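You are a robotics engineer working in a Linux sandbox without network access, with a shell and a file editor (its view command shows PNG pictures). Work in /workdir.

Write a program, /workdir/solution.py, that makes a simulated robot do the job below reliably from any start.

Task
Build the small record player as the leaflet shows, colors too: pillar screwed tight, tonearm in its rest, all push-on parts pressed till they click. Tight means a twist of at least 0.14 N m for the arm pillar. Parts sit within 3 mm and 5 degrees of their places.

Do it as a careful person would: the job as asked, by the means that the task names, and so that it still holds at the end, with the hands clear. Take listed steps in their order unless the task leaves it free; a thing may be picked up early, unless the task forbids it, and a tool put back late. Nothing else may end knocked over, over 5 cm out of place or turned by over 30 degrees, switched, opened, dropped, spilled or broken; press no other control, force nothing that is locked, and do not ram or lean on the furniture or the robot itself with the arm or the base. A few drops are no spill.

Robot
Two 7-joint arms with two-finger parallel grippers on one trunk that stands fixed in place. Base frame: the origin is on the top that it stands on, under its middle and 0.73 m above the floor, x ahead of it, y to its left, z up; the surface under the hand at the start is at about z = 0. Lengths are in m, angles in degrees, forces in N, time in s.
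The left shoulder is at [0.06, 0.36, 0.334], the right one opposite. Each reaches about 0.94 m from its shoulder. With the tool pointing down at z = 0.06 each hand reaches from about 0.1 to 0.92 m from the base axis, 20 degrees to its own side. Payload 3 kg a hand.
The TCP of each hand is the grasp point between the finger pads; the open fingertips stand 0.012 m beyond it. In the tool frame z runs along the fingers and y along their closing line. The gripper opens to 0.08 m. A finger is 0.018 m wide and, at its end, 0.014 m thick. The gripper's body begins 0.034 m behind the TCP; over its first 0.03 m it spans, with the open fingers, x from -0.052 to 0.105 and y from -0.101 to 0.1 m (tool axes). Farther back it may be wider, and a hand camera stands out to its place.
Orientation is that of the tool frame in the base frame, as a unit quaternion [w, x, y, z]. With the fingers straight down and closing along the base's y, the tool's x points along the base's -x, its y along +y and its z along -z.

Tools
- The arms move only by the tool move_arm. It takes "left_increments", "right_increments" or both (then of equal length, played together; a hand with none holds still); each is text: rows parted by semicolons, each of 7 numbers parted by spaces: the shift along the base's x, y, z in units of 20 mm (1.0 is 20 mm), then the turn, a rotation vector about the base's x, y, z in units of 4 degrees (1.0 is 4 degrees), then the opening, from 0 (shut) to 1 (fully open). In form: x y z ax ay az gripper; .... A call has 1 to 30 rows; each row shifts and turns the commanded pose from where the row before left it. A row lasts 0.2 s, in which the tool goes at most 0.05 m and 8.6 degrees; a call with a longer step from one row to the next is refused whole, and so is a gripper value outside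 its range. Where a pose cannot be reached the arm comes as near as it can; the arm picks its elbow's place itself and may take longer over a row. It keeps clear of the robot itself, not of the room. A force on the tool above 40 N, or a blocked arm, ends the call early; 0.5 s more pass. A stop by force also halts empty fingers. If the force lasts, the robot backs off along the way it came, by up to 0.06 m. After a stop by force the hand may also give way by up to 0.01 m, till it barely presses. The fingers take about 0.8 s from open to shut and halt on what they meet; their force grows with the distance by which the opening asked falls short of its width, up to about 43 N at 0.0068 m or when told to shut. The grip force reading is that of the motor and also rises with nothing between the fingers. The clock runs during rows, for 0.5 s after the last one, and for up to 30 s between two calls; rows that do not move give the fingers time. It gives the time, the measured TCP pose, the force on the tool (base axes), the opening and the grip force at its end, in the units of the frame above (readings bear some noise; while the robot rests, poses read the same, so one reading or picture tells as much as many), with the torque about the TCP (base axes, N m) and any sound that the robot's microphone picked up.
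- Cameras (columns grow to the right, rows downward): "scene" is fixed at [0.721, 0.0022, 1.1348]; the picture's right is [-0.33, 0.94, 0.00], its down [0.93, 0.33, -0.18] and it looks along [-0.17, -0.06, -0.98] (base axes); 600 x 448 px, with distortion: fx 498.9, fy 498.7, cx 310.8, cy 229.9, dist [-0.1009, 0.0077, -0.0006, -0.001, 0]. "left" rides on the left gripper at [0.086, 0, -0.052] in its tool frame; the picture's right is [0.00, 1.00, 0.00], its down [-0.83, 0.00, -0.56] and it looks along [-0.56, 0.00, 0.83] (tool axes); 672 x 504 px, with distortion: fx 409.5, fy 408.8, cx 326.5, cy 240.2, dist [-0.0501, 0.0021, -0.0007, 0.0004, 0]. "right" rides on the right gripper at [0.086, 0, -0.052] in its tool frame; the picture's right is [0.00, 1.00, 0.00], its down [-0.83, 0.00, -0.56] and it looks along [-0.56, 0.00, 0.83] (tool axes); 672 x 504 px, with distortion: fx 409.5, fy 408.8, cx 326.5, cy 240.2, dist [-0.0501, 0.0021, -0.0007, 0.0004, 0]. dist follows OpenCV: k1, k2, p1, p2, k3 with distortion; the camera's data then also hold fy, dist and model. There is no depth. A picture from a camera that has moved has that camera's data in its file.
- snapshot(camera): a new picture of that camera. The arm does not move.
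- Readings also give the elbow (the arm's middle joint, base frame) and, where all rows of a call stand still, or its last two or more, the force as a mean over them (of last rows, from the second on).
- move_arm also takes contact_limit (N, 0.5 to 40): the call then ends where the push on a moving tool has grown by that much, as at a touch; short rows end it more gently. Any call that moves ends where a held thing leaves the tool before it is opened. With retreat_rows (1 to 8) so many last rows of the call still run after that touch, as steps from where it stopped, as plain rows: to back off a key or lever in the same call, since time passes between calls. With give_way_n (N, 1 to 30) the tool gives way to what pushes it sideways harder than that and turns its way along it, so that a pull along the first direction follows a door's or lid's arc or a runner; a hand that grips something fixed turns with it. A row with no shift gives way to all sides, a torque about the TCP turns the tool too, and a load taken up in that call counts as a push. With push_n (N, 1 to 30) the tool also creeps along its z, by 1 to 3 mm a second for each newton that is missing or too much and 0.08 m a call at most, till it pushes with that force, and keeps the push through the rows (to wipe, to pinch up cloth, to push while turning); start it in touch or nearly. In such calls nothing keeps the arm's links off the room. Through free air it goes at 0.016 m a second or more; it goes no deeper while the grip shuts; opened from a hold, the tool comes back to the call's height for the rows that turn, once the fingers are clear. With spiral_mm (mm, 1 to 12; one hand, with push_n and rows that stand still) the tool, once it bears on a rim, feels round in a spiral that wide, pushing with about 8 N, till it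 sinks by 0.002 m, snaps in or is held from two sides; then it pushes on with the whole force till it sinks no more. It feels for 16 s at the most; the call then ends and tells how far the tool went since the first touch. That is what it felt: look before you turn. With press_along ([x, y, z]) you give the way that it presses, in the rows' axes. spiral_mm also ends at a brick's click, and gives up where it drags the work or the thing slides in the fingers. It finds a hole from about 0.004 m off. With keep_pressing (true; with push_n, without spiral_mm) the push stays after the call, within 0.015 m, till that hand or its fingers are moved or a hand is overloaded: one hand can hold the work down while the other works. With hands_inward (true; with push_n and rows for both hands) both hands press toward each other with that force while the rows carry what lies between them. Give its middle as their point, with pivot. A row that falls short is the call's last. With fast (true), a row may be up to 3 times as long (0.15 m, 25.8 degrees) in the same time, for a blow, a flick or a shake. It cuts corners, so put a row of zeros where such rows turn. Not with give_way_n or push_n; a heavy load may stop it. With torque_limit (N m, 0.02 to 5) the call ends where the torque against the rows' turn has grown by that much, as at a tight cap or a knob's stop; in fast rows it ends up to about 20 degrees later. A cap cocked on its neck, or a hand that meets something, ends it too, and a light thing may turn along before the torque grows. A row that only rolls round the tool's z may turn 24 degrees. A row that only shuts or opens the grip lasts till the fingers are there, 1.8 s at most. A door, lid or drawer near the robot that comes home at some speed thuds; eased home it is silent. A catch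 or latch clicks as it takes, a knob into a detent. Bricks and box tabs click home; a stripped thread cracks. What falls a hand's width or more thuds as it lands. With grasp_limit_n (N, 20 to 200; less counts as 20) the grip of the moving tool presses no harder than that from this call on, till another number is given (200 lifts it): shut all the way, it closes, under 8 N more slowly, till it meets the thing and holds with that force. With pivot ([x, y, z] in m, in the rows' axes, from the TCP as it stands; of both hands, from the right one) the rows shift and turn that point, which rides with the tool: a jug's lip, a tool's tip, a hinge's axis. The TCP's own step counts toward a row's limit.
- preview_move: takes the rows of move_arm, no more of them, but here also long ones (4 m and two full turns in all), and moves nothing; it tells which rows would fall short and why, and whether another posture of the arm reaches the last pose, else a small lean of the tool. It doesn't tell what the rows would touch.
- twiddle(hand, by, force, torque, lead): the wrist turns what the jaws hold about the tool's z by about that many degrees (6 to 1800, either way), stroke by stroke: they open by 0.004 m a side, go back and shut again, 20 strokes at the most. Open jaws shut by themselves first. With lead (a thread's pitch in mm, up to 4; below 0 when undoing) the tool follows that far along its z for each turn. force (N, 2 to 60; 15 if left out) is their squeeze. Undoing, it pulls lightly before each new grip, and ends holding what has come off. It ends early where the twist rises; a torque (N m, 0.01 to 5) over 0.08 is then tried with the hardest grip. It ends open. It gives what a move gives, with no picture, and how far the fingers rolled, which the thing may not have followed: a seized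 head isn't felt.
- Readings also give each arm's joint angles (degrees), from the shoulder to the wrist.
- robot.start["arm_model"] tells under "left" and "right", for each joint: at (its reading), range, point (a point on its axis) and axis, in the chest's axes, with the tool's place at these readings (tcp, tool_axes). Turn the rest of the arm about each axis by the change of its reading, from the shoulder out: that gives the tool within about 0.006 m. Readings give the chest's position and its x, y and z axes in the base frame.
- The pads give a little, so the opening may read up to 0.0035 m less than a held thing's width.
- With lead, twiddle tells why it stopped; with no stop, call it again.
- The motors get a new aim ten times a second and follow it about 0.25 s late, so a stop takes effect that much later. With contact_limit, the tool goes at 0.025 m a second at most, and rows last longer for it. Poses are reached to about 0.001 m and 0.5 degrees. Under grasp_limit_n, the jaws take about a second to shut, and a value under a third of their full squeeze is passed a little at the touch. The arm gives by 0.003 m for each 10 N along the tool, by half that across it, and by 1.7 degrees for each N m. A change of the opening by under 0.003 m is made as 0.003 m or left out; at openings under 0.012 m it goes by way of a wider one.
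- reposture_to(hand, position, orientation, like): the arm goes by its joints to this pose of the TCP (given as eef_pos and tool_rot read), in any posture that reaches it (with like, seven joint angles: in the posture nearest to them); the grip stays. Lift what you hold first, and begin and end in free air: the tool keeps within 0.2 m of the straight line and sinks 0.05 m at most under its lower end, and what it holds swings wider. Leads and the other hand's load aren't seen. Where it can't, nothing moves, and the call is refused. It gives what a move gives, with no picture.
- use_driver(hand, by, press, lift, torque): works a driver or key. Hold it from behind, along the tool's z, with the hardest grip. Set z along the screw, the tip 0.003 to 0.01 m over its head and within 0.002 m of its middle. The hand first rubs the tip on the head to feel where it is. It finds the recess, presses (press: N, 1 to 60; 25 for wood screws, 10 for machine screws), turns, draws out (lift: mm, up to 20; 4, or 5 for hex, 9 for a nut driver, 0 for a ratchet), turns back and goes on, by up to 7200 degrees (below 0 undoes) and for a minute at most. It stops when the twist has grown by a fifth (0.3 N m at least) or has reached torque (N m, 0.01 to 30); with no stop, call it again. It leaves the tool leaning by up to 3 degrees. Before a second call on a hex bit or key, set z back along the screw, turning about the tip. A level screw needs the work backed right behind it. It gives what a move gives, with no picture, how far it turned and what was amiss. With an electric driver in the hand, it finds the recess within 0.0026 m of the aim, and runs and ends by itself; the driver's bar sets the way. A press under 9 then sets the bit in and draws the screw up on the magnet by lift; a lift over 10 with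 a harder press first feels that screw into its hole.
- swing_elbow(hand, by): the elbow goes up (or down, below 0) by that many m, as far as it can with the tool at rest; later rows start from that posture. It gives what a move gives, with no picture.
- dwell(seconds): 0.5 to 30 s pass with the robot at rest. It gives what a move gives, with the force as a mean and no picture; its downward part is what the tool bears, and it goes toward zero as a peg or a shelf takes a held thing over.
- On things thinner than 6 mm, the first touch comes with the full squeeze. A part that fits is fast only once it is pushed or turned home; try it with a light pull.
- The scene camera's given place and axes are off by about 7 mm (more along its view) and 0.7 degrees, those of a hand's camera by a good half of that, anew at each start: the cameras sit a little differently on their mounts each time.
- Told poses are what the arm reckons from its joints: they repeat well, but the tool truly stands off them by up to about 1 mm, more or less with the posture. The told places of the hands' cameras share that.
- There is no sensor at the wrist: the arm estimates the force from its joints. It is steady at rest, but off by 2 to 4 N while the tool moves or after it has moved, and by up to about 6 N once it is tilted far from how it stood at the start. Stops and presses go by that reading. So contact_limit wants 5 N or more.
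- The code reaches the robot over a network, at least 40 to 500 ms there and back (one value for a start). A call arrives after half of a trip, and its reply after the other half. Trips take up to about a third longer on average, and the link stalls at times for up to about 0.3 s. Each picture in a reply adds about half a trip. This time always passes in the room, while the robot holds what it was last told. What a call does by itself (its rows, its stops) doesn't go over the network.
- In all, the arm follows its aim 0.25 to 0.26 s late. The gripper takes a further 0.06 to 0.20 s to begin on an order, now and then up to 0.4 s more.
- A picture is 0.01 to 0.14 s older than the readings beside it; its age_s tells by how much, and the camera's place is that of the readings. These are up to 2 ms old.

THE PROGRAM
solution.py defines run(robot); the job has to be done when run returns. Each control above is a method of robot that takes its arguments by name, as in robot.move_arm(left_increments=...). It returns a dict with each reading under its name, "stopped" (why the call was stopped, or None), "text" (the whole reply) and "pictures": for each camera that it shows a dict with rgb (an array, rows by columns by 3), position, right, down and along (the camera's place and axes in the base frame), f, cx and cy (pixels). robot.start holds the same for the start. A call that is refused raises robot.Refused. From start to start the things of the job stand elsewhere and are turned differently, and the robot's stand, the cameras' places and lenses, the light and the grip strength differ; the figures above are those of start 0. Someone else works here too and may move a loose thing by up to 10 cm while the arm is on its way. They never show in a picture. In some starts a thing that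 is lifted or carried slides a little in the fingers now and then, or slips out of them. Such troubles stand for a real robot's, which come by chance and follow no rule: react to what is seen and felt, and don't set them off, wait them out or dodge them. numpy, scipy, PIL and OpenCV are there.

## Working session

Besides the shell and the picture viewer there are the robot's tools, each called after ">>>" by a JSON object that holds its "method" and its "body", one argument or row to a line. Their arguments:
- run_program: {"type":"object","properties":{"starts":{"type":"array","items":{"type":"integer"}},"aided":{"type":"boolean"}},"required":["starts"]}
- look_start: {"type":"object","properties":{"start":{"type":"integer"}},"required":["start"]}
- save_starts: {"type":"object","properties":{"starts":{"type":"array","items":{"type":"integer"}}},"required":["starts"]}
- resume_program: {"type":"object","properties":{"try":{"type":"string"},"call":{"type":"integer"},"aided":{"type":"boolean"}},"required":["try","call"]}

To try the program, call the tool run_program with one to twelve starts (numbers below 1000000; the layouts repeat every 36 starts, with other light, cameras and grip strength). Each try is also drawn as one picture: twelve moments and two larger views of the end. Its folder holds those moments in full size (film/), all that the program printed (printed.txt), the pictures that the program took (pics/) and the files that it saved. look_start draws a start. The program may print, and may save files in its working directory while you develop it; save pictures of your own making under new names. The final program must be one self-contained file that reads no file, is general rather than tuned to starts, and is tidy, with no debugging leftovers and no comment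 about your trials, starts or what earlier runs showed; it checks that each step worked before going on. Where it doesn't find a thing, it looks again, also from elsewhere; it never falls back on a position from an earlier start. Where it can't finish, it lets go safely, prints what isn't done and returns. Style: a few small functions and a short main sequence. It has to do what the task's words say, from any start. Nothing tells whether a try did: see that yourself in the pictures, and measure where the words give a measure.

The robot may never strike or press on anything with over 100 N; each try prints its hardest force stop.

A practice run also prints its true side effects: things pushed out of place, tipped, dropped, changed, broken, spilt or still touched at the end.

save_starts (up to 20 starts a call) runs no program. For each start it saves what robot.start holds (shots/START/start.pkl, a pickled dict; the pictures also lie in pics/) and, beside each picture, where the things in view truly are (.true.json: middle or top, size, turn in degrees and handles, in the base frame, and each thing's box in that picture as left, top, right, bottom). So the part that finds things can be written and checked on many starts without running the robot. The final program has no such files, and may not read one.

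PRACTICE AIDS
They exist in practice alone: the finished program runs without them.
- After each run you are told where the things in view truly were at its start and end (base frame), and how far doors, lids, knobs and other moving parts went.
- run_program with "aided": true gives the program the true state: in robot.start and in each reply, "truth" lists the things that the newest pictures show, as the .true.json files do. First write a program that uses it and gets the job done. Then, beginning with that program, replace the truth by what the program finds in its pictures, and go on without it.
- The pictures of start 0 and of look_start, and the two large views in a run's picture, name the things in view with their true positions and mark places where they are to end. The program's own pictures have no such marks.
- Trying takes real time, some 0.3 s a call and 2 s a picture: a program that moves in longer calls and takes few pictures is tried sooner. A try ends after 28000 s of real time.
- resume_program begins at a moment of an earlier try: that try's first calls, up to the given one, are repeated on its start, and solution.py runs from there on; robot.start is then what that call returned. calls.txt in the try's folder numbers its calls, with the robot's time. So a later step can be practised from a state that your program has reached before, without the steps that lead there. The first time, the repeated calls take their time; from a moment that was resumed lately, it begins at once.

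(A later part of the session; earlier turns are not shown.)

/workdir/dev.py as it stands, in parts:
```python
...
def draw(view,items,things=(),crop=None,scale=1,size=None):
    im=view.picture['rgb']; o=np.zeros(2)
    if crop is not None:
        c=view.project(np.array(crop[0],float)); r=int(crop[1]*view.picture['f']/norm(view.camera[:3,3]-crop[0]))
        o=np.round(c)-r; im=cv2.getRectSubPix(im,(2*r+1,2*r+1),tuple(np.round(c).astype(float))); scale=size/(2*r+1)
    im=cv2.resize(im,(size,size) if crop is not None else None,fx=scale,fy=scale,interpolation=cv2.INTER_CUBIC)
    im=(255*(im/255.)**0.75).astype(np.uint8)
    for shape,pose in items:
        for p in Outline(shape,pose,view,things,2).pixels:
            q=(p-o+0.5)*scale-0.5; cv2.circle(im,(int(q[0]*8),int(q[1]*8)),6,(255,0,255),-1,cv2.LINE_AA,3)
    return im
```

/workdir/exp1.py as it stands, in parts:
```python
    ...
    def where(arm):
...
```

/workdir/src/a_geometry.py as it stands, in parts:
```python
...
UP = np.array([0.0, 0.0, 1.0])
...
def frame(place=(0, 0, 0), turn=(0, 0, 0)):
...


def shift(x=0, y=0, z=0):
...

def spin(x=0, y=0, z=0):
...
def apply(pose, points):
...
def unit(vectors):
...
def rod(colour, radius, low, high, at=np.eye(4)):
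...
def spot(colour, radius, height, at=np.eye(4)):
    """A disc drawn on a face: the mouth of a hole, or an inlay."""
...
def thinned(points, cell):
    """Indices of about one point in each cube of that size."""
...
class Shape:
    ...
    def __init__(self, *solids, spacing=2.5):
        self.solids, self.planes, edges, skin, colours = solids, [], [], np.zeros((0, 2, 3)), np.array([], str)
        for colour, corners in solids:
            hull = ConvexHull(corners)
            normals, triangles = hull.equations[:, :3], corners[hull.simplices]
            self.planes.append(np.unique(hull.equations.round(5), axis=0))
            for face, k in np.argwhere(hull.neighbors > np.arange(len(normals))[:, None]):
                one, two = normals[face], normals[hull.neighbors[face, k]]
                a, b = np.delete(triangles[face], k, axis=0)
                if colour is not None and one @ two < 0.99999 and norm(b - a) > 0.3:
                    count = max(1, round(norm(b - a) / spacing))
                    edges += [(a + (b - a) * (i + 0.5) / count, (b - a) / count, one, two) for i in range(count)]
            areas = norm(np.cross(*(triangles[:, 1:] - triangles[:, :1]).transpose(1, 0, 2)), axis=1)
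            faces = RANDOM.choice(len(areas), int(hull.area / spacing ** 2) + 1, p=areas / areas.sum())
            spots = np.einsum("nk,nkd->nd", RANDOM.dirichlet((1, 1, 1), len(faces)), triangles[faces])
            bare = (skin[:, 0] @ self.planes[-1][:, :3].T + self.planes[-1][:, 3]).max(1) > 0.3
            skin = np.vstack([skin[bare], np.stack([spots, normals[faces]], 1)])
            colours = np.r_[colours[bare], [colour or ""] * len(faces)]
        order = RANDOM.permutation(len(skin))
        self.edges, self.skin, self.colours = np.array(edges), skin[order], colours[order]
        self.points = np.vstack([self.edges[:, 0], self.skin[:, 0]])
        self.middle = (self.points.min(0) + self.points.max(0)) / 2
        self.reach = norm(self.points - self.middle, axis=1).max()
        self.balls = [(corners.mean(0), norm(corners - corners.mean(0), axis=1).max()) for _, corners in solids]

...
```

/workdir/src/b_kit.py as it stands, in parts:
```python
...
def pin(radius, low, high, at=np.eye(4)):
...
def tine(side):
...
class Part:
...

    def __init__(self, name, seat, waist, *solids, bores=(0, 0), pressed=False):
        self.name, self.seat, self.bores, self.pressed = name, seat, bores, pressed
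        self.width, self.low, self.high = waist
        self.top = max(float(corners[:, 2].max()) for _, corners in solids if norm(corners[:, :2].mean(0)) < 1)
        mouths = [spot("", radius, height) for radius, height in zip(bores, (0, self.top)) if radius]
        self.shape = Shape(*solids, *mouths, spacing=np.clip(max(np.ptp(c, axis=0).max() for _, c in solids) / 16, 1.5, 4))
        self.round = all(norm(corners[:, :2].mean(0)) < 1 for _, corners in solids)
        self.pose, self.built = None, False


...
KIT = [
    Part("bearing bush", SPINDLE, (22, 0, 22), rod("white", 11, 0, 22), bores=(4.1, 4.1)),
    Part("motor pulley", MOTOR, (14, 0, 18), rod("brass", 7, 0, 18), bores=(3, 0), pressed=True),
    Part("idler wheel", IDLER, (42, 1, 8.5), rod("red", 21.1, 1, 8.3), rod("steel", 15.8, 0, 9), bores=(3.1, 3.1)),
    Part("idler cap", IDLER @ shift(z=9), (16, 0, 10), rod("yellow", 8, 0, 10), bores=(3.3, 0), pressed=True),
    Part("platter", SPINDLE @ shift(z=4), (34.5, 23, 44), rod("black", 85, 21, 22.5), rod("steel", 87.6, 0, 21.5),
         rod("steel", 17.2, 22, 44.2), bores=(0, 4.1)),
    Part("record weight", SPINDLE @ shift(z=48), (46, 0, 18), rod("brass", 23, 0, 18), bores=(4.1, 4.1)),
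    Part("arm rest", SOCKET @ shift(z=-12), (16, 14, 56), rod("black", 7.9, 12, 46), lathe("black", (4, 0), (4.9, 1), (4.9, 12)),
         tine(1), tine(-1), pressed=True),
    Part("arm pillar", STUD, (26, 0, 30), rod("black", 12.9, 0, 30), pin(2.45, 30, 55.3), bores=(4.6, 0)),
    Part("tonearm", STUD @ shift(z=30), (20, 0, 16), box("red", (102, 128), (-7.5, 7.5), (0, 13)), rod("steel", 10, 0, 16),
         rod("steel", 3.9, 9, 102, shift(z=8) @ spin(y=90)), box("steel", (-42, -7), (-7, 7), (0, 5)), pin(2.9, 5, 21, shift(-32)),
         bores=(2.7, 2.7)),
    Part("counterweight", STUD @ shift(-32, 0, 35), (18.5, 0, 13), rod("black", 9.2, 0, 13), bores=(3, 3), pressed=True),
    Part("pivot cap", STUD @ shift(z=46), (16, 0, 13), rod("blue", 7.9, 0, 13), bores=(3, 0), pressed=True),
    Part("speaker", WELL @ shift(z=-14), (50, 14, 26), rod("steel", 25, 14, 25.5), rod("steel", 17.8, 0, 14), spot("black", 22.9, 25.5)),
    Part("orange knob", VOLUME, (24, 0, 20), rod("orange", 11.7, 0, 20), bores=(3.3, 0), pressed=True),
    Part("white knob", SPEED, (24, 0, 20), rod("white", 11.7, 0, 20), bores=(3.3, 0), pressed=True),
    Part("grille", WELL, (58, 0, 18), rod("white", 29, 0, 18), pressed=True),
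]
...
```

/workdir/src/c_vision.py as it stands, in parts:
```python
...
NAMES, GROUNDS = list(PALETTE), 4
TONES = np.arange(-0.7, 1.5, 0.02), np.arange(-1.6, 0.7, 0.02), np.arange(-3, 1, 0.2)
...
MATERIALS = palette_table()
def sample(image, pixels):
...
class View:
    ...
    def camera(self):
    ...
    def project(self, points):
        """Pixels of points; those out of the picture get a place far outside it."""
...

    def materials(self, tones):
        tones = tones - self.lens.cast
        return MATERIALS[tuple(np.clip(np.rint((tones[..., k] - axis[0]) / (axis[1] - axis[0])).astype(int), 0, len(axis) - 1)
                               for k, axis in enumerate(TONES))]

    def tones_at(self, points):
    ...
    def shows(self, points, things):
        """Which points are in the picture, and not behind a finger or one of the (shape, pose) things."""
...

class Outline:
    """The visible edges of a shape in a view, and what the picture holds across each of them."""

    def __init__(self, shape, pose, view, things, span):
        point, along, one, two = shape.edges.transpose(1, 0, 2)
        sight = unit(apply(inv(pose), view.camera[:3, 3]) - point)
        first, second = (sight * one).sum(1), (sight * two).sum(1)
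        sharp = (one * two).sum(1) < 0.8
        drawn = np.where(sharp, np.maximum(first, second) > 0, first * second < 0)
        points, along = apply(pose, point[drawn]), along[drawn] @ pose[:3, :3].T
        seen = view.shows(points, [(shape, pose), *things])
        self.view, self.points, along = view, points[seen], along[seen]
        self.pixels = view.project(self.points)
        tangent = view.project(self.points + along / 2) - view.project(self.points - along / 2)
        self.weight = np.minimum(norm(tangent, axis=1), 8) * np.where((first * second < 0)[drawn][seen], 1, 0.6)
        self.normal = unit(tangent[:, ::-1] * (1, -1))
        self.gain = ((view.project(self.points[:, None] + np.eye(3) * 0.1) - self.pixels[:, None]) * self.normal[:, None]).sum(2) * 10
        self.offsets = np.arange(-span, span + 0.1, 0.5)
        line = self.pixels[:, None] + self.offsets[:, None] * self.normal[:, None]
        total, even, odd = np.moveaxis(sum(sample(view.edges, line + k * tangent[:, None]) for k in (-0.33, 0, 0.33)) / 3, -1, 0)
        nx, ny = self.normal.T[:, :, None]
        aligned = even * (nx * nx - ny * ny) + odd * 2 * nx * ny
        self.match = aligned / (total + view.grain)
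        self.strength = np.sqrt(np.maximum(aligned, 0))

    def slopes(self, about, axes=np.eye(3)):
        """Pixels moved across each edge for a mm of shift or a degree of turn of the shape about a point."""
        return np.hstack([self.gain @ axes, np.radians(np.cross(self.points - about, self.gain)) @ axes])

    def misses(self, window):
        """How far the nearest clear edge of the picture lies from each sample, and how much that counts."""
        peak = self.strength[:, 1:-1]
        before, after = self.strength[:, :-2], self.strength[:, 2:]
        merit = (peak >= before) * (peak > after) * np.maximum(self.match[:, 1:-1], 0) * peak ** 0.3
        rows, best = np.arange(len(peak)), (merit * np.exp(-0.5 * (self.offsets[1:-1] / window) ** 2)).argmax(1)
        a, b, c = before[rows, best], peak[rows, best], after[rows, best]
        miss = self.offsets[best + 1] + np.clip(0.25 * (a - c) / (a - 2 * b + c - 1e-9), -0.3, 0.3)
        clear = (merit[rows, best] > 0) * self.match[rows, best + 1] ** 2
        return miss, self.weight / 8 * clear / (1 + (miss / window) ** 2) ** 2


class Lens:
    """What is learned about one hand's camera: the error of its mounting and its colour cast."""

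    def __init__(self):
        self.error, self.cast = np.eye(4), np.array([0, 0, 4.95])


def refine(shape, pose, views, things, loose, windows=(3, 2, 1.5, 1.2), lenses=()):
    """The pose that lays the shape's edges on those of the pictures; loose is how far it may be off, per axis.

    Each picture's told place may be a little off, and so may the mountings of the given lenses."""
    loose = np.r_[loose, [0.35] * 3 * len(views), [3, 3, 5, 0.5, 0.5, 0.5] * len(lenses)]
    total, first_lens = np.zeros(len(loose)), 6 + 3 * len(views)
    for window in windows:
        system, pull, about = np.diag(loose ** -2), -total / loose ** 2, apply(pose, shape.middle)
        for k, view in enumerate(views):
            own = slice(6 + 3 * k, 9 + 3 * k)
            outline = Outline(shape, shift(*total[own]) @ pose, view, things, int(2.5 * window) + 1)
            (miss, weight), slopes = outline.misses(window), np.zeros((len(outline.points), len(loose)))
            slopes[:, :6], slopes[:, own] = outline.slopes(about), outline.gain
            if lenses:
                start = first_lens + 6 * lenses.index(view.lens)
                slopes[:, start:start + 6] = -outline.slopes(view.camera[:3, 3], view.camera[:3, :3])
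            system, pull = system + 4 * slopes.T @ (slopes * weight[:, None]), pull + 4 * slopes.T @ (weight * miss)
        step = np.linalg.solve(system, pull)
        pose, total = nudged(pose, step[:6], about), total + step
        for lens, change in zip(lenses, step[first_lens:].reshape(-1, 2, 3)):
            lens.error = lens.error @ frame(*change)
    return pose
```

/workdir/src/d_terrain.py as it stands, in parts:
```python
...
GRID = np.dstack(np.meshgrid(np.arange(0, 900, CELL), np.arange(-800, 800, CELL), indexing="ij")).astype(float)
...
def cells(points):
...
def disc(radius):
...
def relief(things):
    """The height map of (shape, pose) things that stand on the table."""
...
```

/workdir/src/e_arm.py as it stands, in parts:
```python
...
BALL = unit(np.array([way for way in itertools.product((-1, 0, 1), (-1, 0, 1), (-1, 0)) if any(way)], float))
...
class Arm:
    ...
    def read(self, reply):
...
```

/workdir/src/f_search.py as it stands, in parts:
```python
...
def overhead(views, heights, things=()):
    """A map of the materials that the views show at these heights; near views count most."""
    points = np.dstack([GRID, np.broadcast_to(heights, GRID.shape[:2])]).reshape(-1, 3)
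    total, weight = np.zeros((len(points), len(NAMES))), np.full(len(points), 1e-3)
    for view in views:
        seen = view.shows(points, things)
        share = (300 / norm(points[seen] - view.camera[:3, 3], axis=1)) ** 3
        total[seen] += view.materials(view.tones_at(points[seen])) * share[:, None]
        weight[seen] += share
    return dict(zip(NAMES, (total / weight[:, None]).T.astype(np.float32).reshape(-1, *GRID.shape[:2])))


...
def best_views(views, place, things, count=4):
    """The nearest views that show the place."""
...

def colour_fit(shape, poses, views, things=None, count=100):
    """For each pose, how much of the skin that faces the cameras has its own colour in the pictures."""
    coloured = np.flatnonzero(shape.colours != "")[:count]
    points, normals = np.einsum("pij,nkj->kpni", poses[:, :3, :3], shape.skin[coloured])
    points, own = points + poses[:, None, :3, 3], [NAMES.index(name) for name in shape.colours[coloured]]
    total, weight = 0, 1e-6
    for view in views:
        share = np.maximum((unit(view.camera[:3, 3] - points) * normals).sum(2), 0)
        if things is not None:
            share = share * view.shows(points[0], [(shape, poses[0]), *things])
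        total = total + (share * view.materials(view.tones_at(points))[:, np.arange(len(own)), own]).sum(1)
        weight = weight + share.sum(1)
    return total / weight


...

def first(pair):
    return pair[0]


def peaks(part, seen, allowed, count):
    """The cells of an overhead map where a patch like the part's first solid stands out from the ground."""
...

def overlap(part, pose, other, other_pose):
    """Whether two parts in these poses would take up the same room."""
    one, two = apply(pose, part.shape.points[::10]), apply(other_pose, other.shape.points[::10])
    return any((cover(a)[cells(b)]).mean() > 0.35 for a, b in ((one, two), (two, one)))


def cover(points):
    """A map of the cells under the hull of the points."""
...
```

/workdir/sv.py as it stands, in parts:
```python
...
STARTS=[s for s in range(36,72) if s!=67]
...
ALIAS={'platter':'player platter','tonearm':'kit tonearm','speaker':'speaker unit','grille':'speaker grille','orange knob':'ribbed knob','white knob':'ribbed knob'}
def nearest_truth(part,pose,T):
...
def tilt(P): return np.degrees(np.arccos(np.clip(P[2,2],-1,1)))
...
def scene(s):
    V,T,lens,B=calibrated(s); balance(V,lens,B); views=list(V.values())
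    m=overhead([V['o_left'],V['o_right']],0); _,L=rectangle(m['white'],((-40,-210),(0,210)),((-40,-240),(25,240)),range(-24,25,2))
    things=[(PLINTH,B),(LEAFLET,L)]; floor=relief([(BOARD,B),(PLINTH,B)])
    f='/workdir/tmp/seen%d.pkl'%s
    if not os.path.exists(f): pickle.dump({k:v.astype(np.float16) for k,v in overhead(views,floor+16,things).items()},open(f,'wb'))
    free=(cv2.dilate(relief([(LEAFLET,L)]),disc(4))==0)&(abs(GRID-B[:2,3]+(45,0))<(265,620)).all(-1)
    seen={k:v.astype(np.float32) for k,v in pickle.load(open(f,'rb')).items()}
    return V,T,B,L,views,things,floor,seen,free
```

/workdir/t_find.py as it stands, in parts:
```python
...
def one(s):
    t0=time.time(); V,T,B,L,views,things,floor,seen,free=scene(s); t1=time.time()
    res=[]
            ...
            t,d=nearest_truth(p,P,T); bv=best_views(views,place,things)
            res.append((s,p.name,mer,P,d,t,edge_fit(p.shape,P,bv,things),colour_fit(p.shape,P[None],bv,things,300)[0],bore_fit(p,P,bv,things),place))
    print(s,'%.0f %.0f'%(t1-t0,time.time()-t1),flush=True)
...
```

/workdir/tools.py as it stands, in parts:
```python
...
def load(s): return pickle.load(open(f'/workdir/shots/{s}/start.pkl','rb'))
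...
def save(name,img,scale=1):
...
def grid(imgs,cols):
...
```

View /workdir/tmp/a.png

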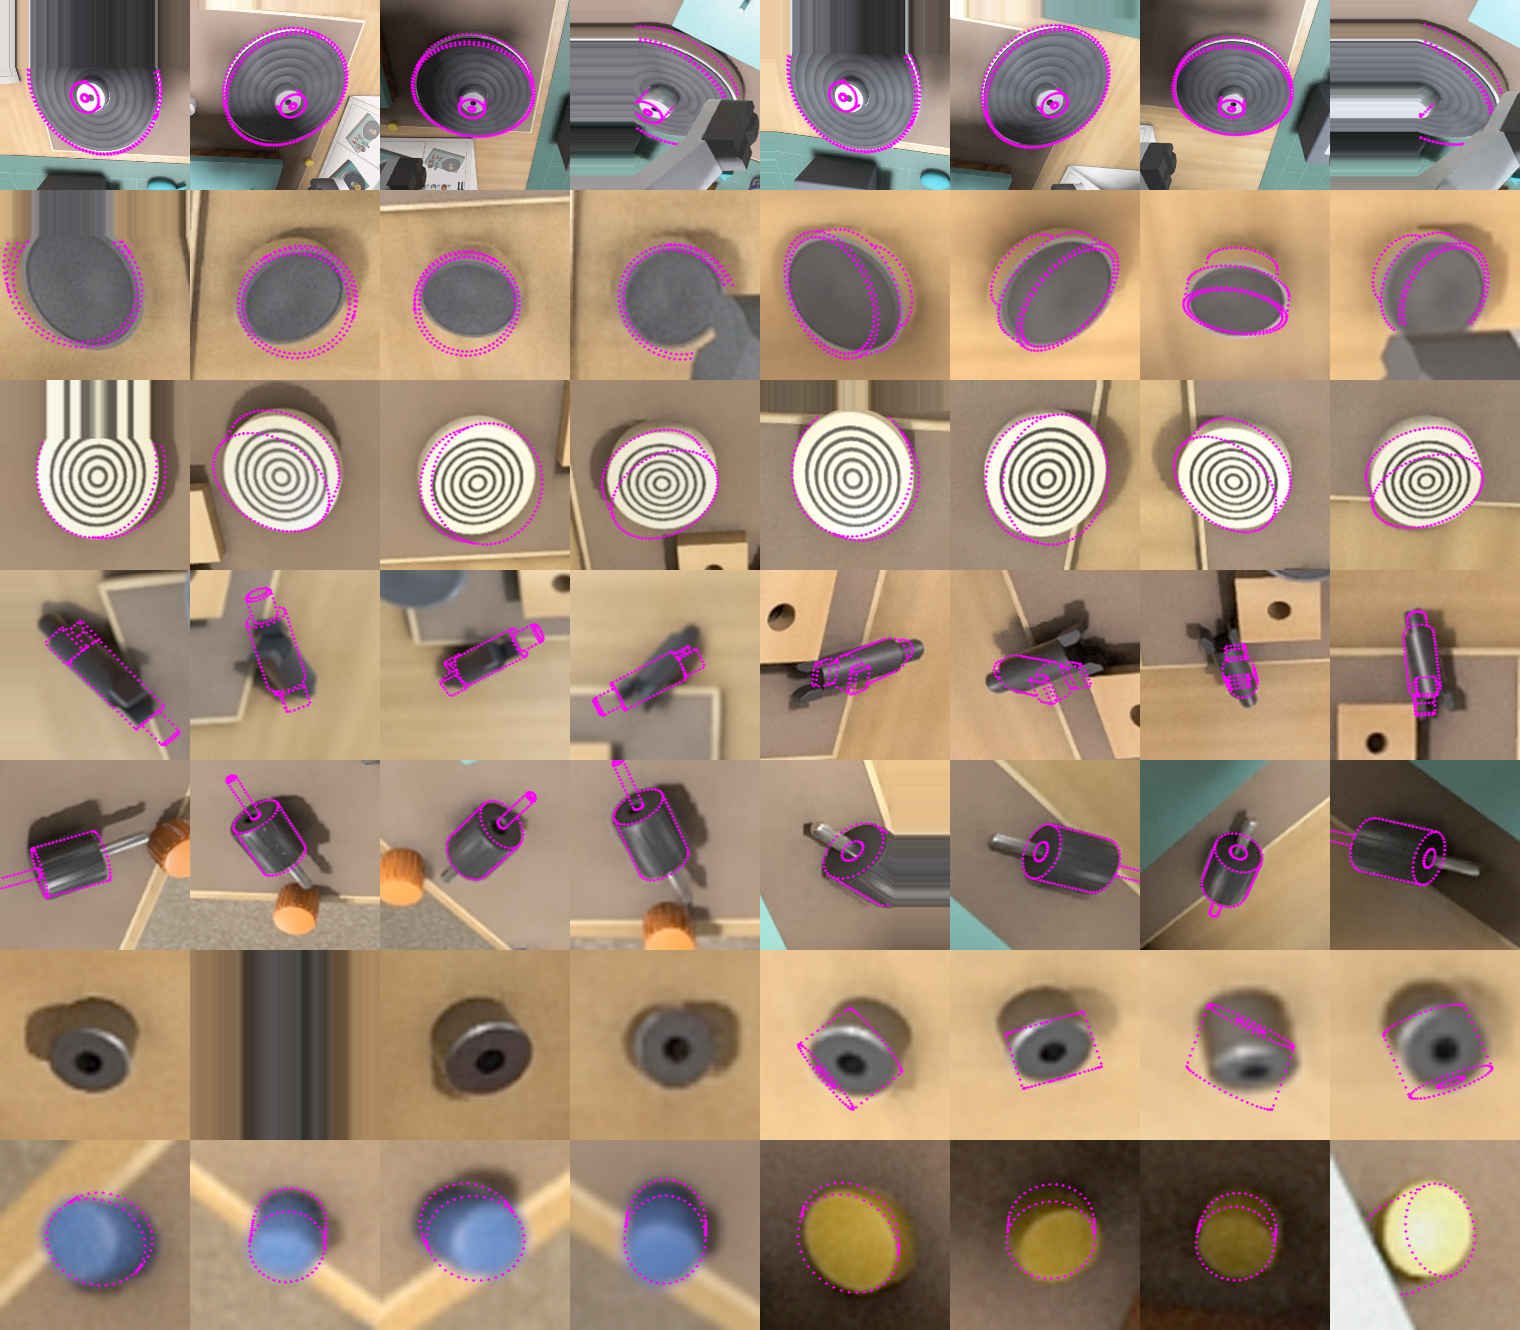

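```bash
cd /workdir && rm -f tmp/*.png && python - <<'EOF'
s=open('src/f_search.py').read()
a=s.index('def colour_fit'); b=s.index('def first(')
new='''def colour_fit(shape, pose, views, things, steps=np.zeros((1, 3)), count=300):
    """For each shift of the pose, how much of the skin that faces the cameras has its own colour in the pictures."""
    coloured = np.flatnonzero(shape.colours != "")[:count]
    points, normals = apply(pose, shape.skin[coloured, 0]), shape.skin[coloured, 1] @ pose[:3, :3].T
    own, total, weight = np.array([NAMES.index(name) for name in shape.colours[coloured]]), 0, 1e-6
    for view in views:
        share = (unit(view.camera[:3, 3] - points) * normals).sum(1)
        seen = share > 0.1
        seen[seen] = view.shows(points[seen], [(shape, pose), *things])
        tones = sample(view.tones, view.project(points[seen]) + view.drift(points.mean(0), steps))
        total, weight = total + view.materials(tones, own[seen]) @ share[seen], weight + share[seen].sum()
    return total / weight


def edge_fit(shape, pose, views, things, steps=np.zeros((1, 3)), play=0.4):
    """For each shift of the pose, how much of the shape's outline the pictures bear out within so many mm."""
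    found, whole, middle = 0, 20, apply(pose, shape.middle)
    for view in views:
        outline = Outline(shape, pose, view, things)
        pixels, aside = outline.pixels + view.drift(middle, steps), outline.normal * play * 410 / norm(view.camera[:3, 3] - middle)
        match = np.max([view.along(sample(view.edges, pixels + k * aside), outline.normal)[0] for k in (-1, 0, 1)], 0)
        found, whole = found + (match * np.abs(match)) @ outline.weight, whole + outline.weight.sum()
    return found / whole


def bore_fit(part, pose, views, things):
    """From -1 to 1: whether the ends that the pictures show are open or closed as the part's are."""
    ring = np.array([(np.cos(angle), np.sin(angle), 0) for angle in np.radians(range(0, 360, 45))])
    total, weight, radius = 0, 0.3, max(part.bores)
    for bore, height, outward in zip(part.bores, (0, part.top), (-1, 1)):
        points = apply(pose, np.vstack([ring * radius * 0.45, ring * (radius + 2.3)]) + UP * height)
        for view in views if radius else ():
            share = max(0, outward * pose[:3, 2] @ unit(view.camera[:3, 3] - points[0]) - 0.25) * view.shows(points, things).all()
            inner, outer = view.tones_at(points)[:, 2].reshape(2, -1)
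            darkness = np.clip((np.median(outer) - inner.mean() - 0.2) / 0.15, -1, 1)
            total, weight = total + share * darkness * (1 if bore else -1), weight + share
    return total / weight


def wobble(shape, pose, floor):
    """By how many mm the pose falls short of resting on the floor: sunk into it, afloat or about to tip."""
    points = apply(pose, shape.corners)
    gaps, offsets = points[:, 2] - floor[cells(points)], points[:, :2] - apply(pose, shape.balls[0][0])[:2]
    slopes = np.array(list(itertools.product(np.linspace(-0.5, 0.5, 11), repeat=2)))
    return max(-gaps.min(), (gaps - slopes @ offsets.T).min(1).max())


def merit(part, pose, views, things):
    return (edge_fit(part.shape, pose, views, things) + 0.6 * colour_fit(part.shape, pose, views, things))[0] + 0.12 * bore_fit(part, pose, views, things)


def stances(part, level):
    """The turns in which a part may be found on a level floor, or else leaning on something."""
    tilts = part.lies if level else sorted({abs(tilt + lean) for tilt in part.lies for lean in np.array([-1, 1]) * min(25, 500 / part.shape.reach)})
    return [spin(z=yaw) @ spin(y=tilt) @ spin(z=roll) for tilt in tilts for roll in ((0, 90) if part.name == "arm rest" else (0,))
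            for yaw in range(0, 360, 360 if part.round and tilt % 180 == 0 else 40 if part.round and tilt % 150 < 30 else int(np.clip(330 / part.shape.reach, 4, 24)))]


def guess(part, turn, place, views, floor):
    """The best (fit, pose) of the part, turned like that, at rest near the place."""
    shape, span = part.shape, 16 if part.top > 50 else 10
    steps = np.array([(x, y, 0) for x, y in itertools.product(np.arange(-span, span + 1, 2.0), repeat=2) if np.hypot(x, y) <= span])
    pose = shift(*place) @ turn @ shift(*-shape.balls[0][0])
    points = apply(pose, shape.corners) + steps[:, None]
    steps[:, 2] = (floor[cells(points)] - points[..., 2]).max(1)
    pose, steps = shift(z=np.median(steps[:, 2])) @ pose, steps - UP * np.median(steps[:, 2])
    fits = edge_fit(shape, pose, views, (), steps, 0.7) + 0.6 * colour_fit(shape, pose, views, (), steps, 80)
    pose = shift(*steps[fits.argmax()]) @ pose
    return fits.max() + 0.12 * bore_fit(part, pose, views, ()), pose


def polished(part, pose, views, things, floor):
    """The best (merit, pose) near this pose, with its tilt kept or let free."""
    poses = [refine(part.shape, pose, views, things, (2, 2, rise, tilt, tilt, 8), (3, 2, 1.5, 1.2)) for rise, tilt in ((0.5, 0.3), (1.5, 8))]
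    return max([(merit(part, pose, views, things) - 0.05 * np.clip(wobble(part.shape, pose, floor) - 1, 0, 5) - 0.03 * k, pose)
                for k, pose in enumerate(poses)], key=first)


def examine(part, place, views, things, floor):
    """The best (merit, pose) of the part with its first solid near the place."""
    views, best = best_views(views, place, things), (0, None)
    uneven = np.ptp(floor[cells(place + (part.shape.reach + 8) * BALL)]) > 2
    for level in (True, False)[:(1 + uneven) * bool(views)]:
        guesses = sorted((guess(part, turn, place, views[:3], floor) for turn in stances(part, level)), key=first, reverse=True)
        best = max([best] + [polished(part, pose, views, things, floor) for fit, pose in guesses[:3] if fit > 0.3], key=first)
    if best[1] is not None and len(part.lies) > 1:
        centre = part.shape.balls[0][0]
        flipped = best[1] @ frame(centre, (180, 0, 0)) @ shift(*-centre)
        best = max([best, polished(part, flipped, views, things, floor)], key=first)
    return best


'''
s=s[:a]+new+s[b:]
s=s.replace("total[seen] += view.materials(view.tones_at(points[seen]))","total[seen] += view.materials(view.tones_at(points[seen]), slice(None))")
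open('src/f_search.py','w').write(s)

s=open('src/c_vision.py').read()
s=s.replace('''    def materials(self, tones):
        tones = tones - self.lens.cast
        return MATERIALS[tuple(np.clip(np.rint((tones[..., k] - axis[0]) / (axis[1] - axis[0])).astype(int), 0, len(axis) - 1)
                               for k, axis in enumerate(TONES))]
''','''    def drift(self, point, steps):
        """How far in the picture these steps move what is near the point."""
        return (self.project(point + steps) - self.project(point))[:, None]

    def materials(self, tones, which):
        index = [np.clip(np.rint((tones[..., k] - self.lens.cast[k] - axis[0]) / (axis[1] - axis[0])).astype(int), 0, len(axis) - 1)
                 for k, axis in enumerate(TONES)]
        return MATERIALS[(*index, which)]

    def along(self, edges, normal):
        """How purely (-1 to 1) and how strongly samples of the edge map run square to these normals."""
        nx, ny = normal[..., 0], normal[..., 1]
        aligned = edges[..., 1] * (nx * nx - ny * ny) + edges[..., 2] * 2 * nx * ny
        return aligned / (edges[..., 0] + self.grain), np.sqrt(np.maximum(aligned, 0))
''')
a=s.index('class Outline'); b=s.index('class Lens')
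s=s[:a]+'''class Outline:
    """The edges of a shape that a view shows."""

    def __init__(self, shape, pose, view, things):
        point, along, one, two = shape.edges.transpose(1, 0, 2)
        sight = unit(apply(inv(pose), view.camera[:3, 3]) - point)
        first, second = (sight * one).sum(1), (sight * two).sum(1)
        drawn = np.where((one * two).sum(1) < 0.8, np.maximum(first, second) > 0, first * second < 0)
        points, along = apply(pose, point[drawn]), along[drawn] @ pose[:3, :3].T
        seen = view.shows(points, [(shape, pose), *things])
        self.view, self.points = view, points[seen]
        self.pixels, ahead = view.project(np.stack([self.points, self.points + along[seen]]))
        self.tangent = ahead - self.pixels
        self.weight = np.minimum(norm(self.tangent, axis=1), 8) * np.where((first * second < 0)[drawn][seen], 1, 0.6)
        self.normal = unit(self.tangent[:, ::-1] * (1, -1))

    def slopes(self, about, axes=np.eye(3)):
        """Pixels moved across each edge for a mm of shift or a degree of turn of the shape about a point."""
        gain = ((self.view.project(self.points[:, None] + np.eye(3) * 0.1) - self.pixels[:, None]) * self.normal[:, None]).sum(2) * 10
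        return np.hstack([gain @ axes, np.radians(np.cross(self.points - about, gain)) @ axes])

    def misses(self, window):
        """How far the nearest clear edge of the picture lies from each sample, and how much that counts."""
        offsets = np.arange(-int(2.5 * window) - 1, int(2.5 * window) + 1.1, 0.5)
        line = self.pixels[:, None] + offsets[:, None] * self.normal[:, None]
        edges = sum(sample(self.view.edges, line + k * self.tangent[:, None]) for k in (-0.33, 0, 0.33)) / 3
        match, strength = self.view.along(edges, self.normal[:, None])
        before, peak, after = strength[:, :-2], strength[:, 1:-1], strength[:, 2:]
        merit = (peak >= before) * (peak > after) * np.maximum(match[:, 1:-1], 0) * peak ** 0.3
        rows, best = np.arange(len(peak)), (merit * np.exp(-0.5 * (offsets[1:-1] / window) ** 2)).argmax(1)
        a, b, c = before[rows, best], peak[rows, best], after[rows, best]
        miss = offsets[best + 1] + np.clip(0.25 * (a - c) / (a - 2 * b + c - 1e-9), -0.3, 0.3)
        clear = (merit[rows, best] > 0) * match[rows, best + 1] ** 2
        return miss, self.weight / 8 * clear / (1 + (miss / window) ** 2) ** 2


'''+s[b:]
s=s.replace("view, things, int(2.5 * window) + 1)","view, things)").replace("slopes[:, :6], slopes[:, own] = outline.slopes(about), outline.gain","slopes[:, :6] = outline.slopes(about)\n            slopes[:, own] = slopes[:, :3]")
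open('src/c_vision.py','w').write(s)

s=open('src/a_geometry.py').read()
s=s.replace("        self.middle = (","        self.corners = self.edges[thinned(self.edges[:, 0], spacing * 1.5), 0]\n        self.middle = (")
open('src/a_geometry.py','w').write(s)

s=open('src/b_kit.py').read()
s=s.replace("bores=(0, 0), pressed=False):","bores=(0, 0), lies=(0, 90, 180), pressed=False):").replace("self.name, self.seat, self.bores, self.pressed = name, seat, bores, pressed","self.name, self.seat, self.bores, self.lies, self.pressed = name, seat, bores, lies, pressed")
s=s.replace('rod("steel", 15.8, 0, 9), bores=(3.1, 3.1))','rod("steel", 15.8, 0, 9), bores=(3.1, 3.1), lies=(0,))')
s=s.replace('rod("steel", 87.6, 0, 21.5),\n         rod("steel", 17.2, 22, 44.2), bores=(0, 4.1))','rod("", 87.6, 0, 21.5),\n         rod("", 17.2, 22, 44.2), spot("steel", 17, 44.2), bores=(0, 4.1), lies=(0,))')
s=s.replace('rod("white", 11, 0, 22), bores=(4.1, 4.1))','rod("white", 11, 0, 22), bores=(4.1, 4.1), lies=(0, 90))')
s=s.replace('rod("brass", 23, 0, 18), bores=(4.1, 4.1))','rod("brass", 23, 0, 18), bores=(4.1, 4.1), lies=(0, 90))')
s=s.replace('tine(1), tine(-1), pressed=True)','tine(1), tine(-1), lies=(0, 90), pressed=True)').replace('pin(2.45, 30, 55.3), bores=(4.6, 0))','pin(2.45, 30, 55.3), bores=(4.6, 0), lies=(0, 90))')
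s=s.replace('bores=(2.7, 2.7)),','bores=(2.7, 2.7), lies=(0,)),').replace('rod("black", 9.2, 0, 13), bores=(3, 3), pressed=True)','rod("steel", 9.2, 0, 13), bores=(3, 3), lies=(0, 90), pressed=True)')
s=s.replace('rod("steel", 25, 14, 25.5), rod("steel", 17.8, 0, 14), spot("black", 22.9, 25.5))','rod("", 25, 14, 25.5), rod("", 17.8, 0, 14), spot("black", 22.9, 25.5),\n         lies=(0, 62, 180))')
s=s.replace('rod("white", 29, 0, 18), pressed=True)','rod("white", 29, 0, 18), spot("", 23.5, 18), spot("", 13.5, 18), pressed=True)')
open('src/b_kit.py','w').write(s)
s=open('dev.py').read().replace("view,things,2)","view,things)"); open('dev.py','w').write(s)
s=open('t_find.py').read().replace("edge_fit(p.shape,P,bv,things),colour_fit(p.shape,P[None],bv,things,300)[0]","edge_fit(p.shape,P,bv,things)[0],colour_fit(p.shape,P,bv,things)[0]"); open('t_find.py','w').write(s)
EOF
export OMP_NUM_THREADS=1 OPENBLAS_NUM_THREADS=1; time python t_find.py 39 40 42 47 50 54 55 62 69 71 2>&1 | tail -3 && python t_find2.py
```

```text
62 1 45
71 1 50
69 1 57
bearing bush merit [1.3  1.34 1.4 ] edge [0.72 0.8 ] col [0.74 0.84] d [0.95 1.55] false [0.91 0.94] 
     
motor pulley merit [0.98 1.01 1.1 ] edge [0.51 0.64] col [0.63 0.71] d [1.27 4.24] false [0.85 0.92] 
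      [54 tilt 65/90 d6.6 m1.01] [71 tilt 65/81 d4.0 m1.05]
idler wheel merit [1.33 1.37 1.45] edge [0.83 0.91] col [0.62 0.76] d [0.93 1.25] false [0.41 0.51] 
     
idler cap merit [1.08 1.09 1.18] edge [0.62 0.73] col [0.51 0.65] d [1.  1.5] false [0.47 0.6 ] 
      [40 tilt 155/169 d2.0 m1.09]
platter merit [1.52 1.52 1.55] edge [0.86 0.88] col [0.91 0.94] d [0.76 1.18] false [0. 0.] 
     
record weight merit [1.45 1.47 1.5 ] edge [0.84 0.88] col [0.73 0.9 ] d [1.42 1.78] false [0.9 1. ] 
     
arm rest merit [0.74 0.79 0.87] edge [0.53 0.56] col [0.35 0.52] d [1.09 1.81] false [0.6  0.66] 
      [55 MISS] [69 MISS]
arm pillar merit [0.97 0.98 1.01] edge [0.6  0.65] col [0.47 0.59] d [1.62 2.21] false [0.79 0.84] 
      [40 MISS]
tonearm merit [1.11 1.18 1.24] edge [0.69 0.76] col [0.54 0.68] d [1.24 1.93] false [0.33 0.57] 
     
counterweight merit [0.75 0.95 1.17] edge [0.58 0.76] col [0.27 0.44] d [0.86 1.66] false [0.83 0.96] 
      [54 false 0.83>0.75] [62 MISS]
pivot cap merit [1.28 1.28 1.32] edge [0.72 0.74] col [0.76 0.78] d [1.3  2.17] false [0.44 0.49] 
      [71 tilt 25/0 d3.4 m1.33]
speaker merit [1.3  1.31 1.39] edge [0.74 0.81] col [0.92 0.97] d [1.18 2.07] false [0.71 0.89] 
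     
orange knob merit [1.26 1.31 1.43] edge [0.7  0.79] col [0.63 0.9 ] d [1.13 1.79] false [0.74 0.79] 
     
white knob merit [1.23 1.24 1.34] edge [0.72 0.75] col [0.65 0.8 ] d [1.   1.19] false [1.36 1.47] 
      [39 false 1.37>1.34] [47 false 1.38>1.37] [54 false 1.42>1.40] [55 false 1.47>1.37] [69 false 1.30>1.23] [71 false 1.36>1.24]
grille merit [0.98 0.99 1.21] edge [0.79 0.89] col [0.31 0.56] d [1.62 2.06] false [0.75 0.8 ] 
      [39 tilt 180/0 d2.0 m1.26] [40 tilt 164/13 d0.7 m1.00] [42 tilt 170/10 d1.6 m1.12] [47 tilt 180/0 d1.6 m1.32] [50 tilt 180/0 d1.6 m1.35] [54 tilt 164/14 d1.1 m1.20] [55 tilt 180/0 d1.8 m1.07] [62 tilt 180/0 d2.2 m1.38] [69 tilt 165/11 d1.6 m0.98] [71 tilt 180/0 d0.7 m1.22]
real	4m7.612s
user	8m5.701s
sys	0m0.806s
```

```bash
cd /workdir && python t_show.py 55:rest 69:rest 40:pillar 62:counter 54:counter 54:pulley 71:pivot 50:grille && python - <<'EOF'
from sv import *
s=50
V,T,B,L,views,things,floor,seen,free=scene(s)
R=pickle.load(open('tmp/find.pkl','rb')); P=max([r for r in R if r[0]==s and r[1]=='grille'],key=lambda r:r[2])[3]
c=apply(P,(0,0,9))+(0,0,9); v=best_views(views,c,things)[1]
a=np.linspace(0,6.28,200); r=np.arange(0,31,.5)
print([(x,round(float(v.tones_at(c+np.c_[np.cos(a),np.sin(a),0*a]*x)[:,2].mean()),2)) for x in r.tolist()])
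EOF
```

```text
55:rest [0.335, 0.369, 0.013] 72 62.0 est [343.87 360.56  17.34] 107 peak [350.   354.    19.46] m 0.45 e 0.27 c 0.30
69:rest [0.526, 0.374, 0.009] 87 37.0 est [530.45 367.69  12.31] 107 peak [536. 360.  10.] m 0.61 e 0.30 c 0.51
40:pillar [0.704, 0.325, 0.022] 90 -100.0 est [554.96 434.35  30.23] 16 peak [560. 430.  10.] m 0.37 e 0.18 c 0.21
62:counter [0.668, 0.45, 0.007] 0 106.0 est [605.73 196.21  18.53] 90 peak [604.  202.   18.6] m 0.57 e 0.24 c 0.69
54:counter [0.428, 0.409, 0.009] 90 179.0 est [427.32 408.61   9.28] 90 peak [428. 406.  10.] m 0.75 e 0.58 c 0.44
54:pulley [0.726, -0.393, 0.007] 90 4.0 est [ 721.53 -391.17   11.48] 65 peak [ 714.   -388.     18.79] m 1.01 e 0.51 c 0.70
71:pivot [0.705, 0.128, 0.016] 0 -177.0 est [702.7  126.75  18.19] 25 peak [700.   126.    19.35] m 1.33 e 0.73 c 0.84
50:grille [0.459, 0.345, 0.018] 0 132.0 est [458.66 346.27  17.07] 180 peak [460.   344.    19.05] m 1.35 e 0.94 c 0.68
[(0.0, 5.45), (0.5, 5.46), (1.0, 5.46), (1.5, 5.45), (2.0, 5.41), (2.5, 5.29), (3.0, 5.09), (3.5, 4.88), (4.0, 4.8), (4.5, 4.92), (5.0, 5.15), (5.5, 5.33), (6.0, 5.41), (6.5, 5.41), (7.0, 5.32), (7.5, 5.13), (8.0, 4.91), (8.5, 4.81), (9.0, 4.92), (9.5, 5.14), (10.0, 5.32), (10.5, 5.41), (11.0, 5.41), (11.5, 5.32), (12.0, 5.14), (12.5, 4.91), (13.0, 4.81), (13.5, 4.91), (14.0, 5.13), (14.5, 5.32), (15.0, 5.41), (15.5, 5.41), (16.0, 5.33), (16.5, 5.13), (17.0, 4.9), (17.5, 4.79), (18.0, 4.91), (18.5, 5.13), (19.0, 5.31), (19.5, 5.41), (20.0, 5.42), (20.5, 5.33), (21.0, 5.14), (21.5, 4.91), (22.0, 4.79), (22.5, 4.9), (23.0, 5.12), (23.5, 5.3), (24.0, 5.4), (24.5, 5.44), (25.0, 5.45), (25.5, 5.45), (26.0, 5.45), (26.5, 5.45), (27.0, 5.44), (27.5, 5.41), (28.0, 5.32), (28.5, 5.15), (29.0, 4.93), (29.5, 4.72), (30.0, 4.6), (30.5, 4.55)]
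```

View /workdir/tmp/a.png

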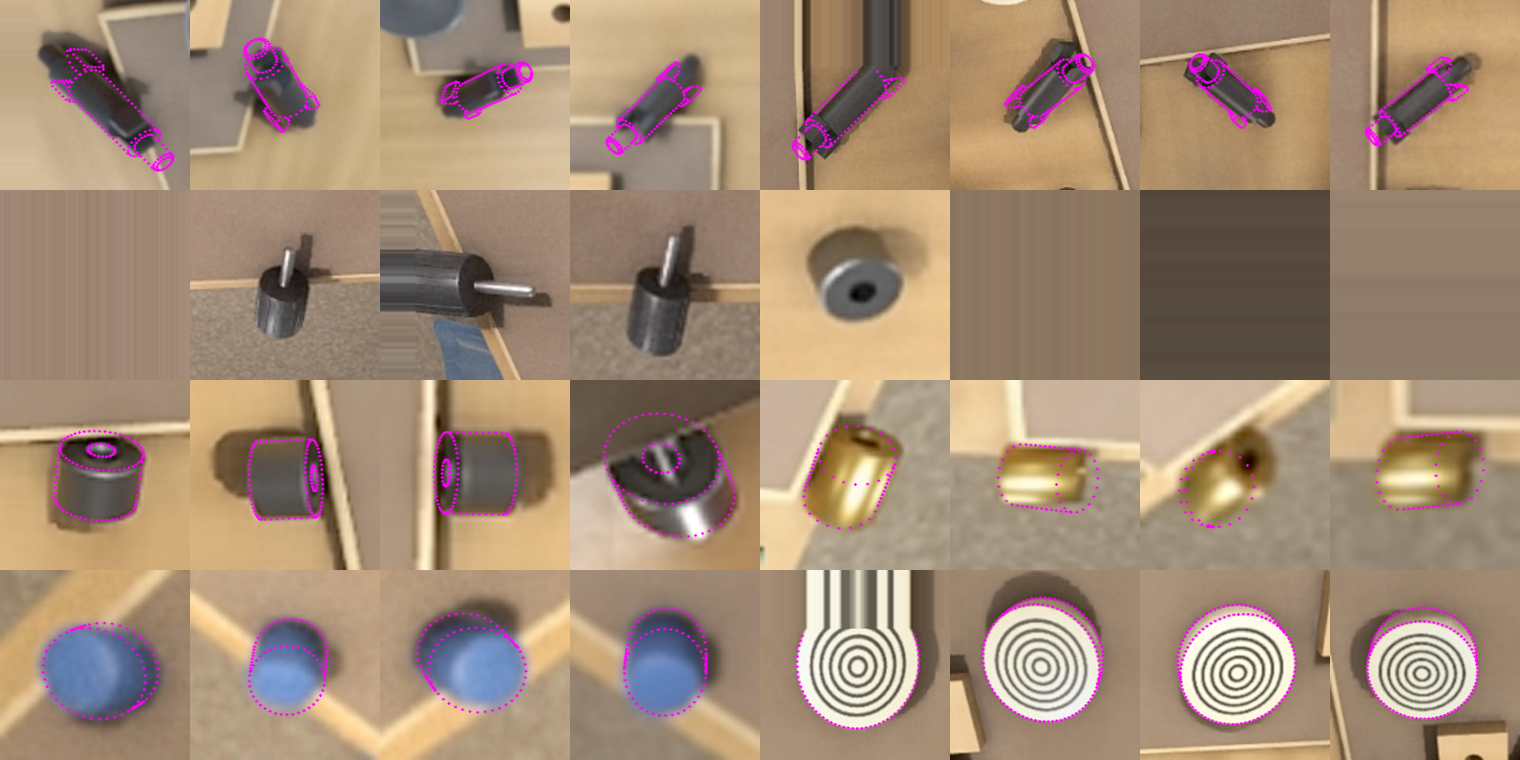

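```bash
cd /workdir && rm -f tmp/*.png && python - <<'EOF'
s=open('src/f_search.py').read()
s=s.replace('''    gaps, offsets = points[:, 2] - floor[cells(points)], points[:, :2] - apply(pose, shape.balls[0][0])[:2]
    slopes = np.array(list(itertools.product(np.linspace(-0.5, 0.5, 11), repeat=2)))
    return max(-gaps.min(), (gaps - slopes @ offsets.T).min(1).max())
''','''    least, most = points[:, 2] - floor[cells(points)].T
    slopes = np.array(list(itertools.product(np.linspace(-0.5, 0.5, 11), repeat=2)))
    return max(-least.min(), (most - slopes @ (points - apply(pose, shape.balls[0][0]))[:, :2].T).min(1).max())
''')
s=s.replace('def wobble(','''def footing(things):
    """The lowest and the highest that the floor, with these things on it, may be in each cell."""
    heights = relief(things)
    return np.dstack([cv2.erode(heights, disc(2)), cv2.dilate(heights, disc(1))])


def wobble(''')
s=s.replace("steps[:, 2] = (floor[cells(points)] - points[..., 2]).max(1)","steps[:, 2] = (floor[cells(points)][..., 0] - points[..., 2]).max(1)")
s=s.replace("0.05 * np.clip(wobble(part.shape, pose, floor) - 1, 0, 5) - 0.03 * k","0.07 * np.clip(wobble(part.shape, pose, floor) - 0.8, 0, 4) - 0.03 * k")
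s=s.replace('''    return (edge_fit(part.shape, pose, views, things) + 0.6 * colour_fit(part.shape, pose, views, things))[0] + 0.12 * bore_fit(part, pose, views, things)
''','''    fits = edge_fit(part.shape, pose, views, things) + 0.6 * colour_fit(part.shape, pose, views, things)
    return fits[0] + 0.12 * bore_fit(part, pose, views, things) + 0.04 * pose[2, 2]
''')
s=s.replace('''        centre = part.shape.balls[0][0]
        flipped = best[1] @ frame(centre, (180, 0, 0)) @ shift(*-centre)
        best = max([best, polished(part, flipped, views, things, floor)], key=first)
''','''        centre = part.shape.balls[0][0]
        flips = [best[1] @ frame(centre, (180, 0, 0)) @ spin(z=roll) @ shift(*-centre) for roll in ((0,) if part.round else (0, 90))]
        best = max([best] + [polished(part, pose, views, things, floor) for pose in flips], key=first)
''')
a=s.index('def overlap')
s=s[:a]+'''def cover(shape, pose):
    """A map of the cells under the shape."""
    corners = np.transpose(cells(apply(pose, shape.corners)))[:, ::-1].astype(np.int32)
    return cv2.fillConvexPoly(np.zeros(GRID.shape[:2], np.uint8), cv2.convexHull(corners), 1) > 0


def identify(parts, views, things, floor, seen, allowed):
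    """Gives poses to the parts that the views show in the allowed cells, to the clearest first."""
    tried = {}
    for count, enough in ((2, 1.2), (4, 0.95), (7, 0.7)):
        for part in (part for part in parts if part.pose is None):
            for cell in peaks(part, seen, allowed, count):
                if (part, cell) not in tried:
                    tried[part, cell] = examine(part, np.r_[GRID[cell], floor[cell][0] + 10], views, things, floor)
        for (part, _), (fit, pose) in sorted(tried.items(), key=lambda item: -item[1][0]):
            if fit > enough and part.pose is None and allowed[cells(apply(pose, part.shape.balls[0][0]))]:
                part.pose, part.fit, allowed = pose, fit, allowed & ~cover(part.shape, pose)
'''
open('src/f_search.py','w').write(s)
s=open('src/b_kit.py').read()
s=s.replace('spot("", 23.5, 18), spot("", 13.5, 18)','spot("", 22.85, 18), spot("", 3.15, 18), spot("", 25.5, 0)')
open('src/b_kit.py','w').write(s)
s=open('sv.py').read()
s=s.replace("floor=relief(","floor=footing(").replace("floor+16","floor[...,1]+14").replace("    return V,T,B,L,","    seen['board']=np.maximum(seen['board'],(GRID[...,0]>B[0,3]+203)*(1-seen['wood']))\n    return V,T,B,L,").replace("+(45,0))<(265,620)","+(35,0))<(275,620)")
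open('sv.py','w').write(s)
EOF
rm tmp/seen*.pkl; cat > t_find.py <<'EOF'
from sv import *
SYM=('bearing bush','idler wheel','record weight','counterweight')
def one(s):
    V,T,B,L,views,things,floor,seen,free=scene(s); t1=time.time()
    for p in KIT: p.pose=None
    identify(KIT,views,things,floor,seen,free); msg=''
    for p in KIT:
        if p.pose is None: msg+=' [%s none]'%p.name; continue
        t,d=nearest_truth(p,p.pose,T)
        if t is None: msg+=' [%s notruth]'%p.name; continue
        e=abs(tilt(p.pose)-t['tilt']); e=min(e,abs(180-tilt(p.pose)-t['tilt'])) if p.name in SYM else e
        if d>4 or e>10 or p.fit<.8: msg+=' [%s d%.0f tilt %.0f/%.0f m%.2f]'%(p.name,d,tilt(p.pose),t['tilt'],p.fit)
    print(s,'%.0fs'%(time.time()-t1),msg,flush=True)
    pickle.dump((B,L,{p.name:p.pose for p in KIT}),open('tmp/found%d.pkl'%s,'wb'))
if __name__=='__main__':
    from multiprocessing import Pool
    with Pool(2) as p: p.map(one,[int(a) for a in sys.argv[1:]] or STARTS,1)
EOF
export OMP_NUM_THREADS=1 OPENBLAS_NUM_THREADS=1; timeout 570 python t_find.py 2>&1 | tail -40
```

```text
37 42s  [arm rest none]
36 56s 
38 61s  [speaker d879 tilt 63/62 m0.83]
39 51s  [arm rest d2 tilt 90/87 m0.74]
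41 55s  [arm rest none] [speaker none]
40 60s  [arm rest none]
42 48s 
43 53s  [arm rest d1 tilt 90/90 m0.73]
45 44s 
44 56s  [arm rest d1 tilt 90/90 m0.71]
47 42s 
46 58s 
48 46s 
49 54s  [motor pulley d1 tilt 90/100 m1.02]
50 55s 
51 46s 
53 43s 
52 56s 
55 48s  [arm rest none]
54 55s  [counterweight d1 tilt 90/90 m0.75]
```

```bash
cd /workdir && pkill -f t_find.py; cat > t_show.py <<'EOF'
from sv import *
ims=[]
for a in sys.argv[1:]:
    s,name=a.split(':'); s=int(s); p=[k for k in KIT if name in k.name][0]
    V,T,B,L,views,things,floor,seen,free=scene(s)
    t=[t for t in T if t['name']==ALIAS.get(p.name,p.name)][0]; c=np.array(t['centre'])*1000
    pk_=peaks(p,seen,free,30); k=int(np.argmin([norm(GRID[q]-c[:2]) for q in pk_])); place=np.r_[GRID[pk_[k]],floor[pk_[k]][0]+10]
    if norm(place[:2]-c[:2])>30: place=c
    t0=time.time(); m,P=examine(p,place,views,things,floor); t0=time.time()-t0
    bv=best_views(views,place,things)
    print(a,t['centre'],t['tilt'],t['yaw'],'est',apply(P,p.shape.middle),round(tilt(P)),'peak',k,place,'m %.2f e %.2f c %.2f w %.1f  %.1fs'%(m,edge_fit(p.shape,P,bv,things)[0],colour_fit(p.shape,P,bv,things)[0],wobble(p.shape,P,floor),t0))
    bv=(bv*4)[:4]
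    ims+=[draw(v,[(p.shape,P)],things,crop=(c,p.shape.reach*1.3+6),size=190) for v in bv]
save('a.png',grid(ims,8))
EOF
python t_show.py 37:rest 40:rest 41:rest 55:rest 44:rest 69:rest 38:speaker 41:speaker
```

```text
37:rest [0.374, 0.315, 0.013] 107 179.0 est [373.84 310.69  12.62] 107 peak 2 [374. 300.  10.] m 0.47 e 0.29 c 0.31 w -0.1  3.2s
40:rest [0.355, 0.345, 0.017] 90 104.0 est [349.92 345.27  17.02] 73 peak 3 [342. 342.  10.] m 0.62 e 0.31 c 0.50 w -0.1  3.1s
41:rest [0.38, 0.287, 0.008] 90 -35.0 est [383.25 286.72  10.5 ] 101 peak 2 [392. 292.  10.] m 0.61 e 0.38 c 0.46 w 1.0  3.0s
55:rest [0.335, 0.369, 0.013] 72 62.0 est [342.5  360.82  15.35] 107 peak 2 [348. 354.  10.] m 0.44 e 0.27 c 0.30 w -0.5  3.0s
44:rest [0.367, 0.381, 0.017] 90 -1.0 est [366.74 380.52  16.48] 90 peak 2 [372.   388.    18.39] m 0.71 e 0.44 c 0.45 w -0.2  3.1s
69:rest [0.526, 0.374, 0.009] 87 37.0 est [529.99 368.55  11.81] 73 peak 1 [536. 360.  10.] m 0.61 e 0.26 c 0.55 w 0.6  3.3s
38:speaker [0.384, 0.42, 0.021] 62 22.0 est [384.54 418.85  21.15] 62 peak 1 [384. 420.  21.] m 0.95 e 0.65 c 0.47 w 0.5  2.1s
41:speaker [0.67, 0.319, 0.021] 62 -168.0 est [670.79 318.16  21.4 ] 62 peak 6 [670. 319.  21.] m 0.92 e 0.69 c 0.36 w 0.3  1.7s
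```

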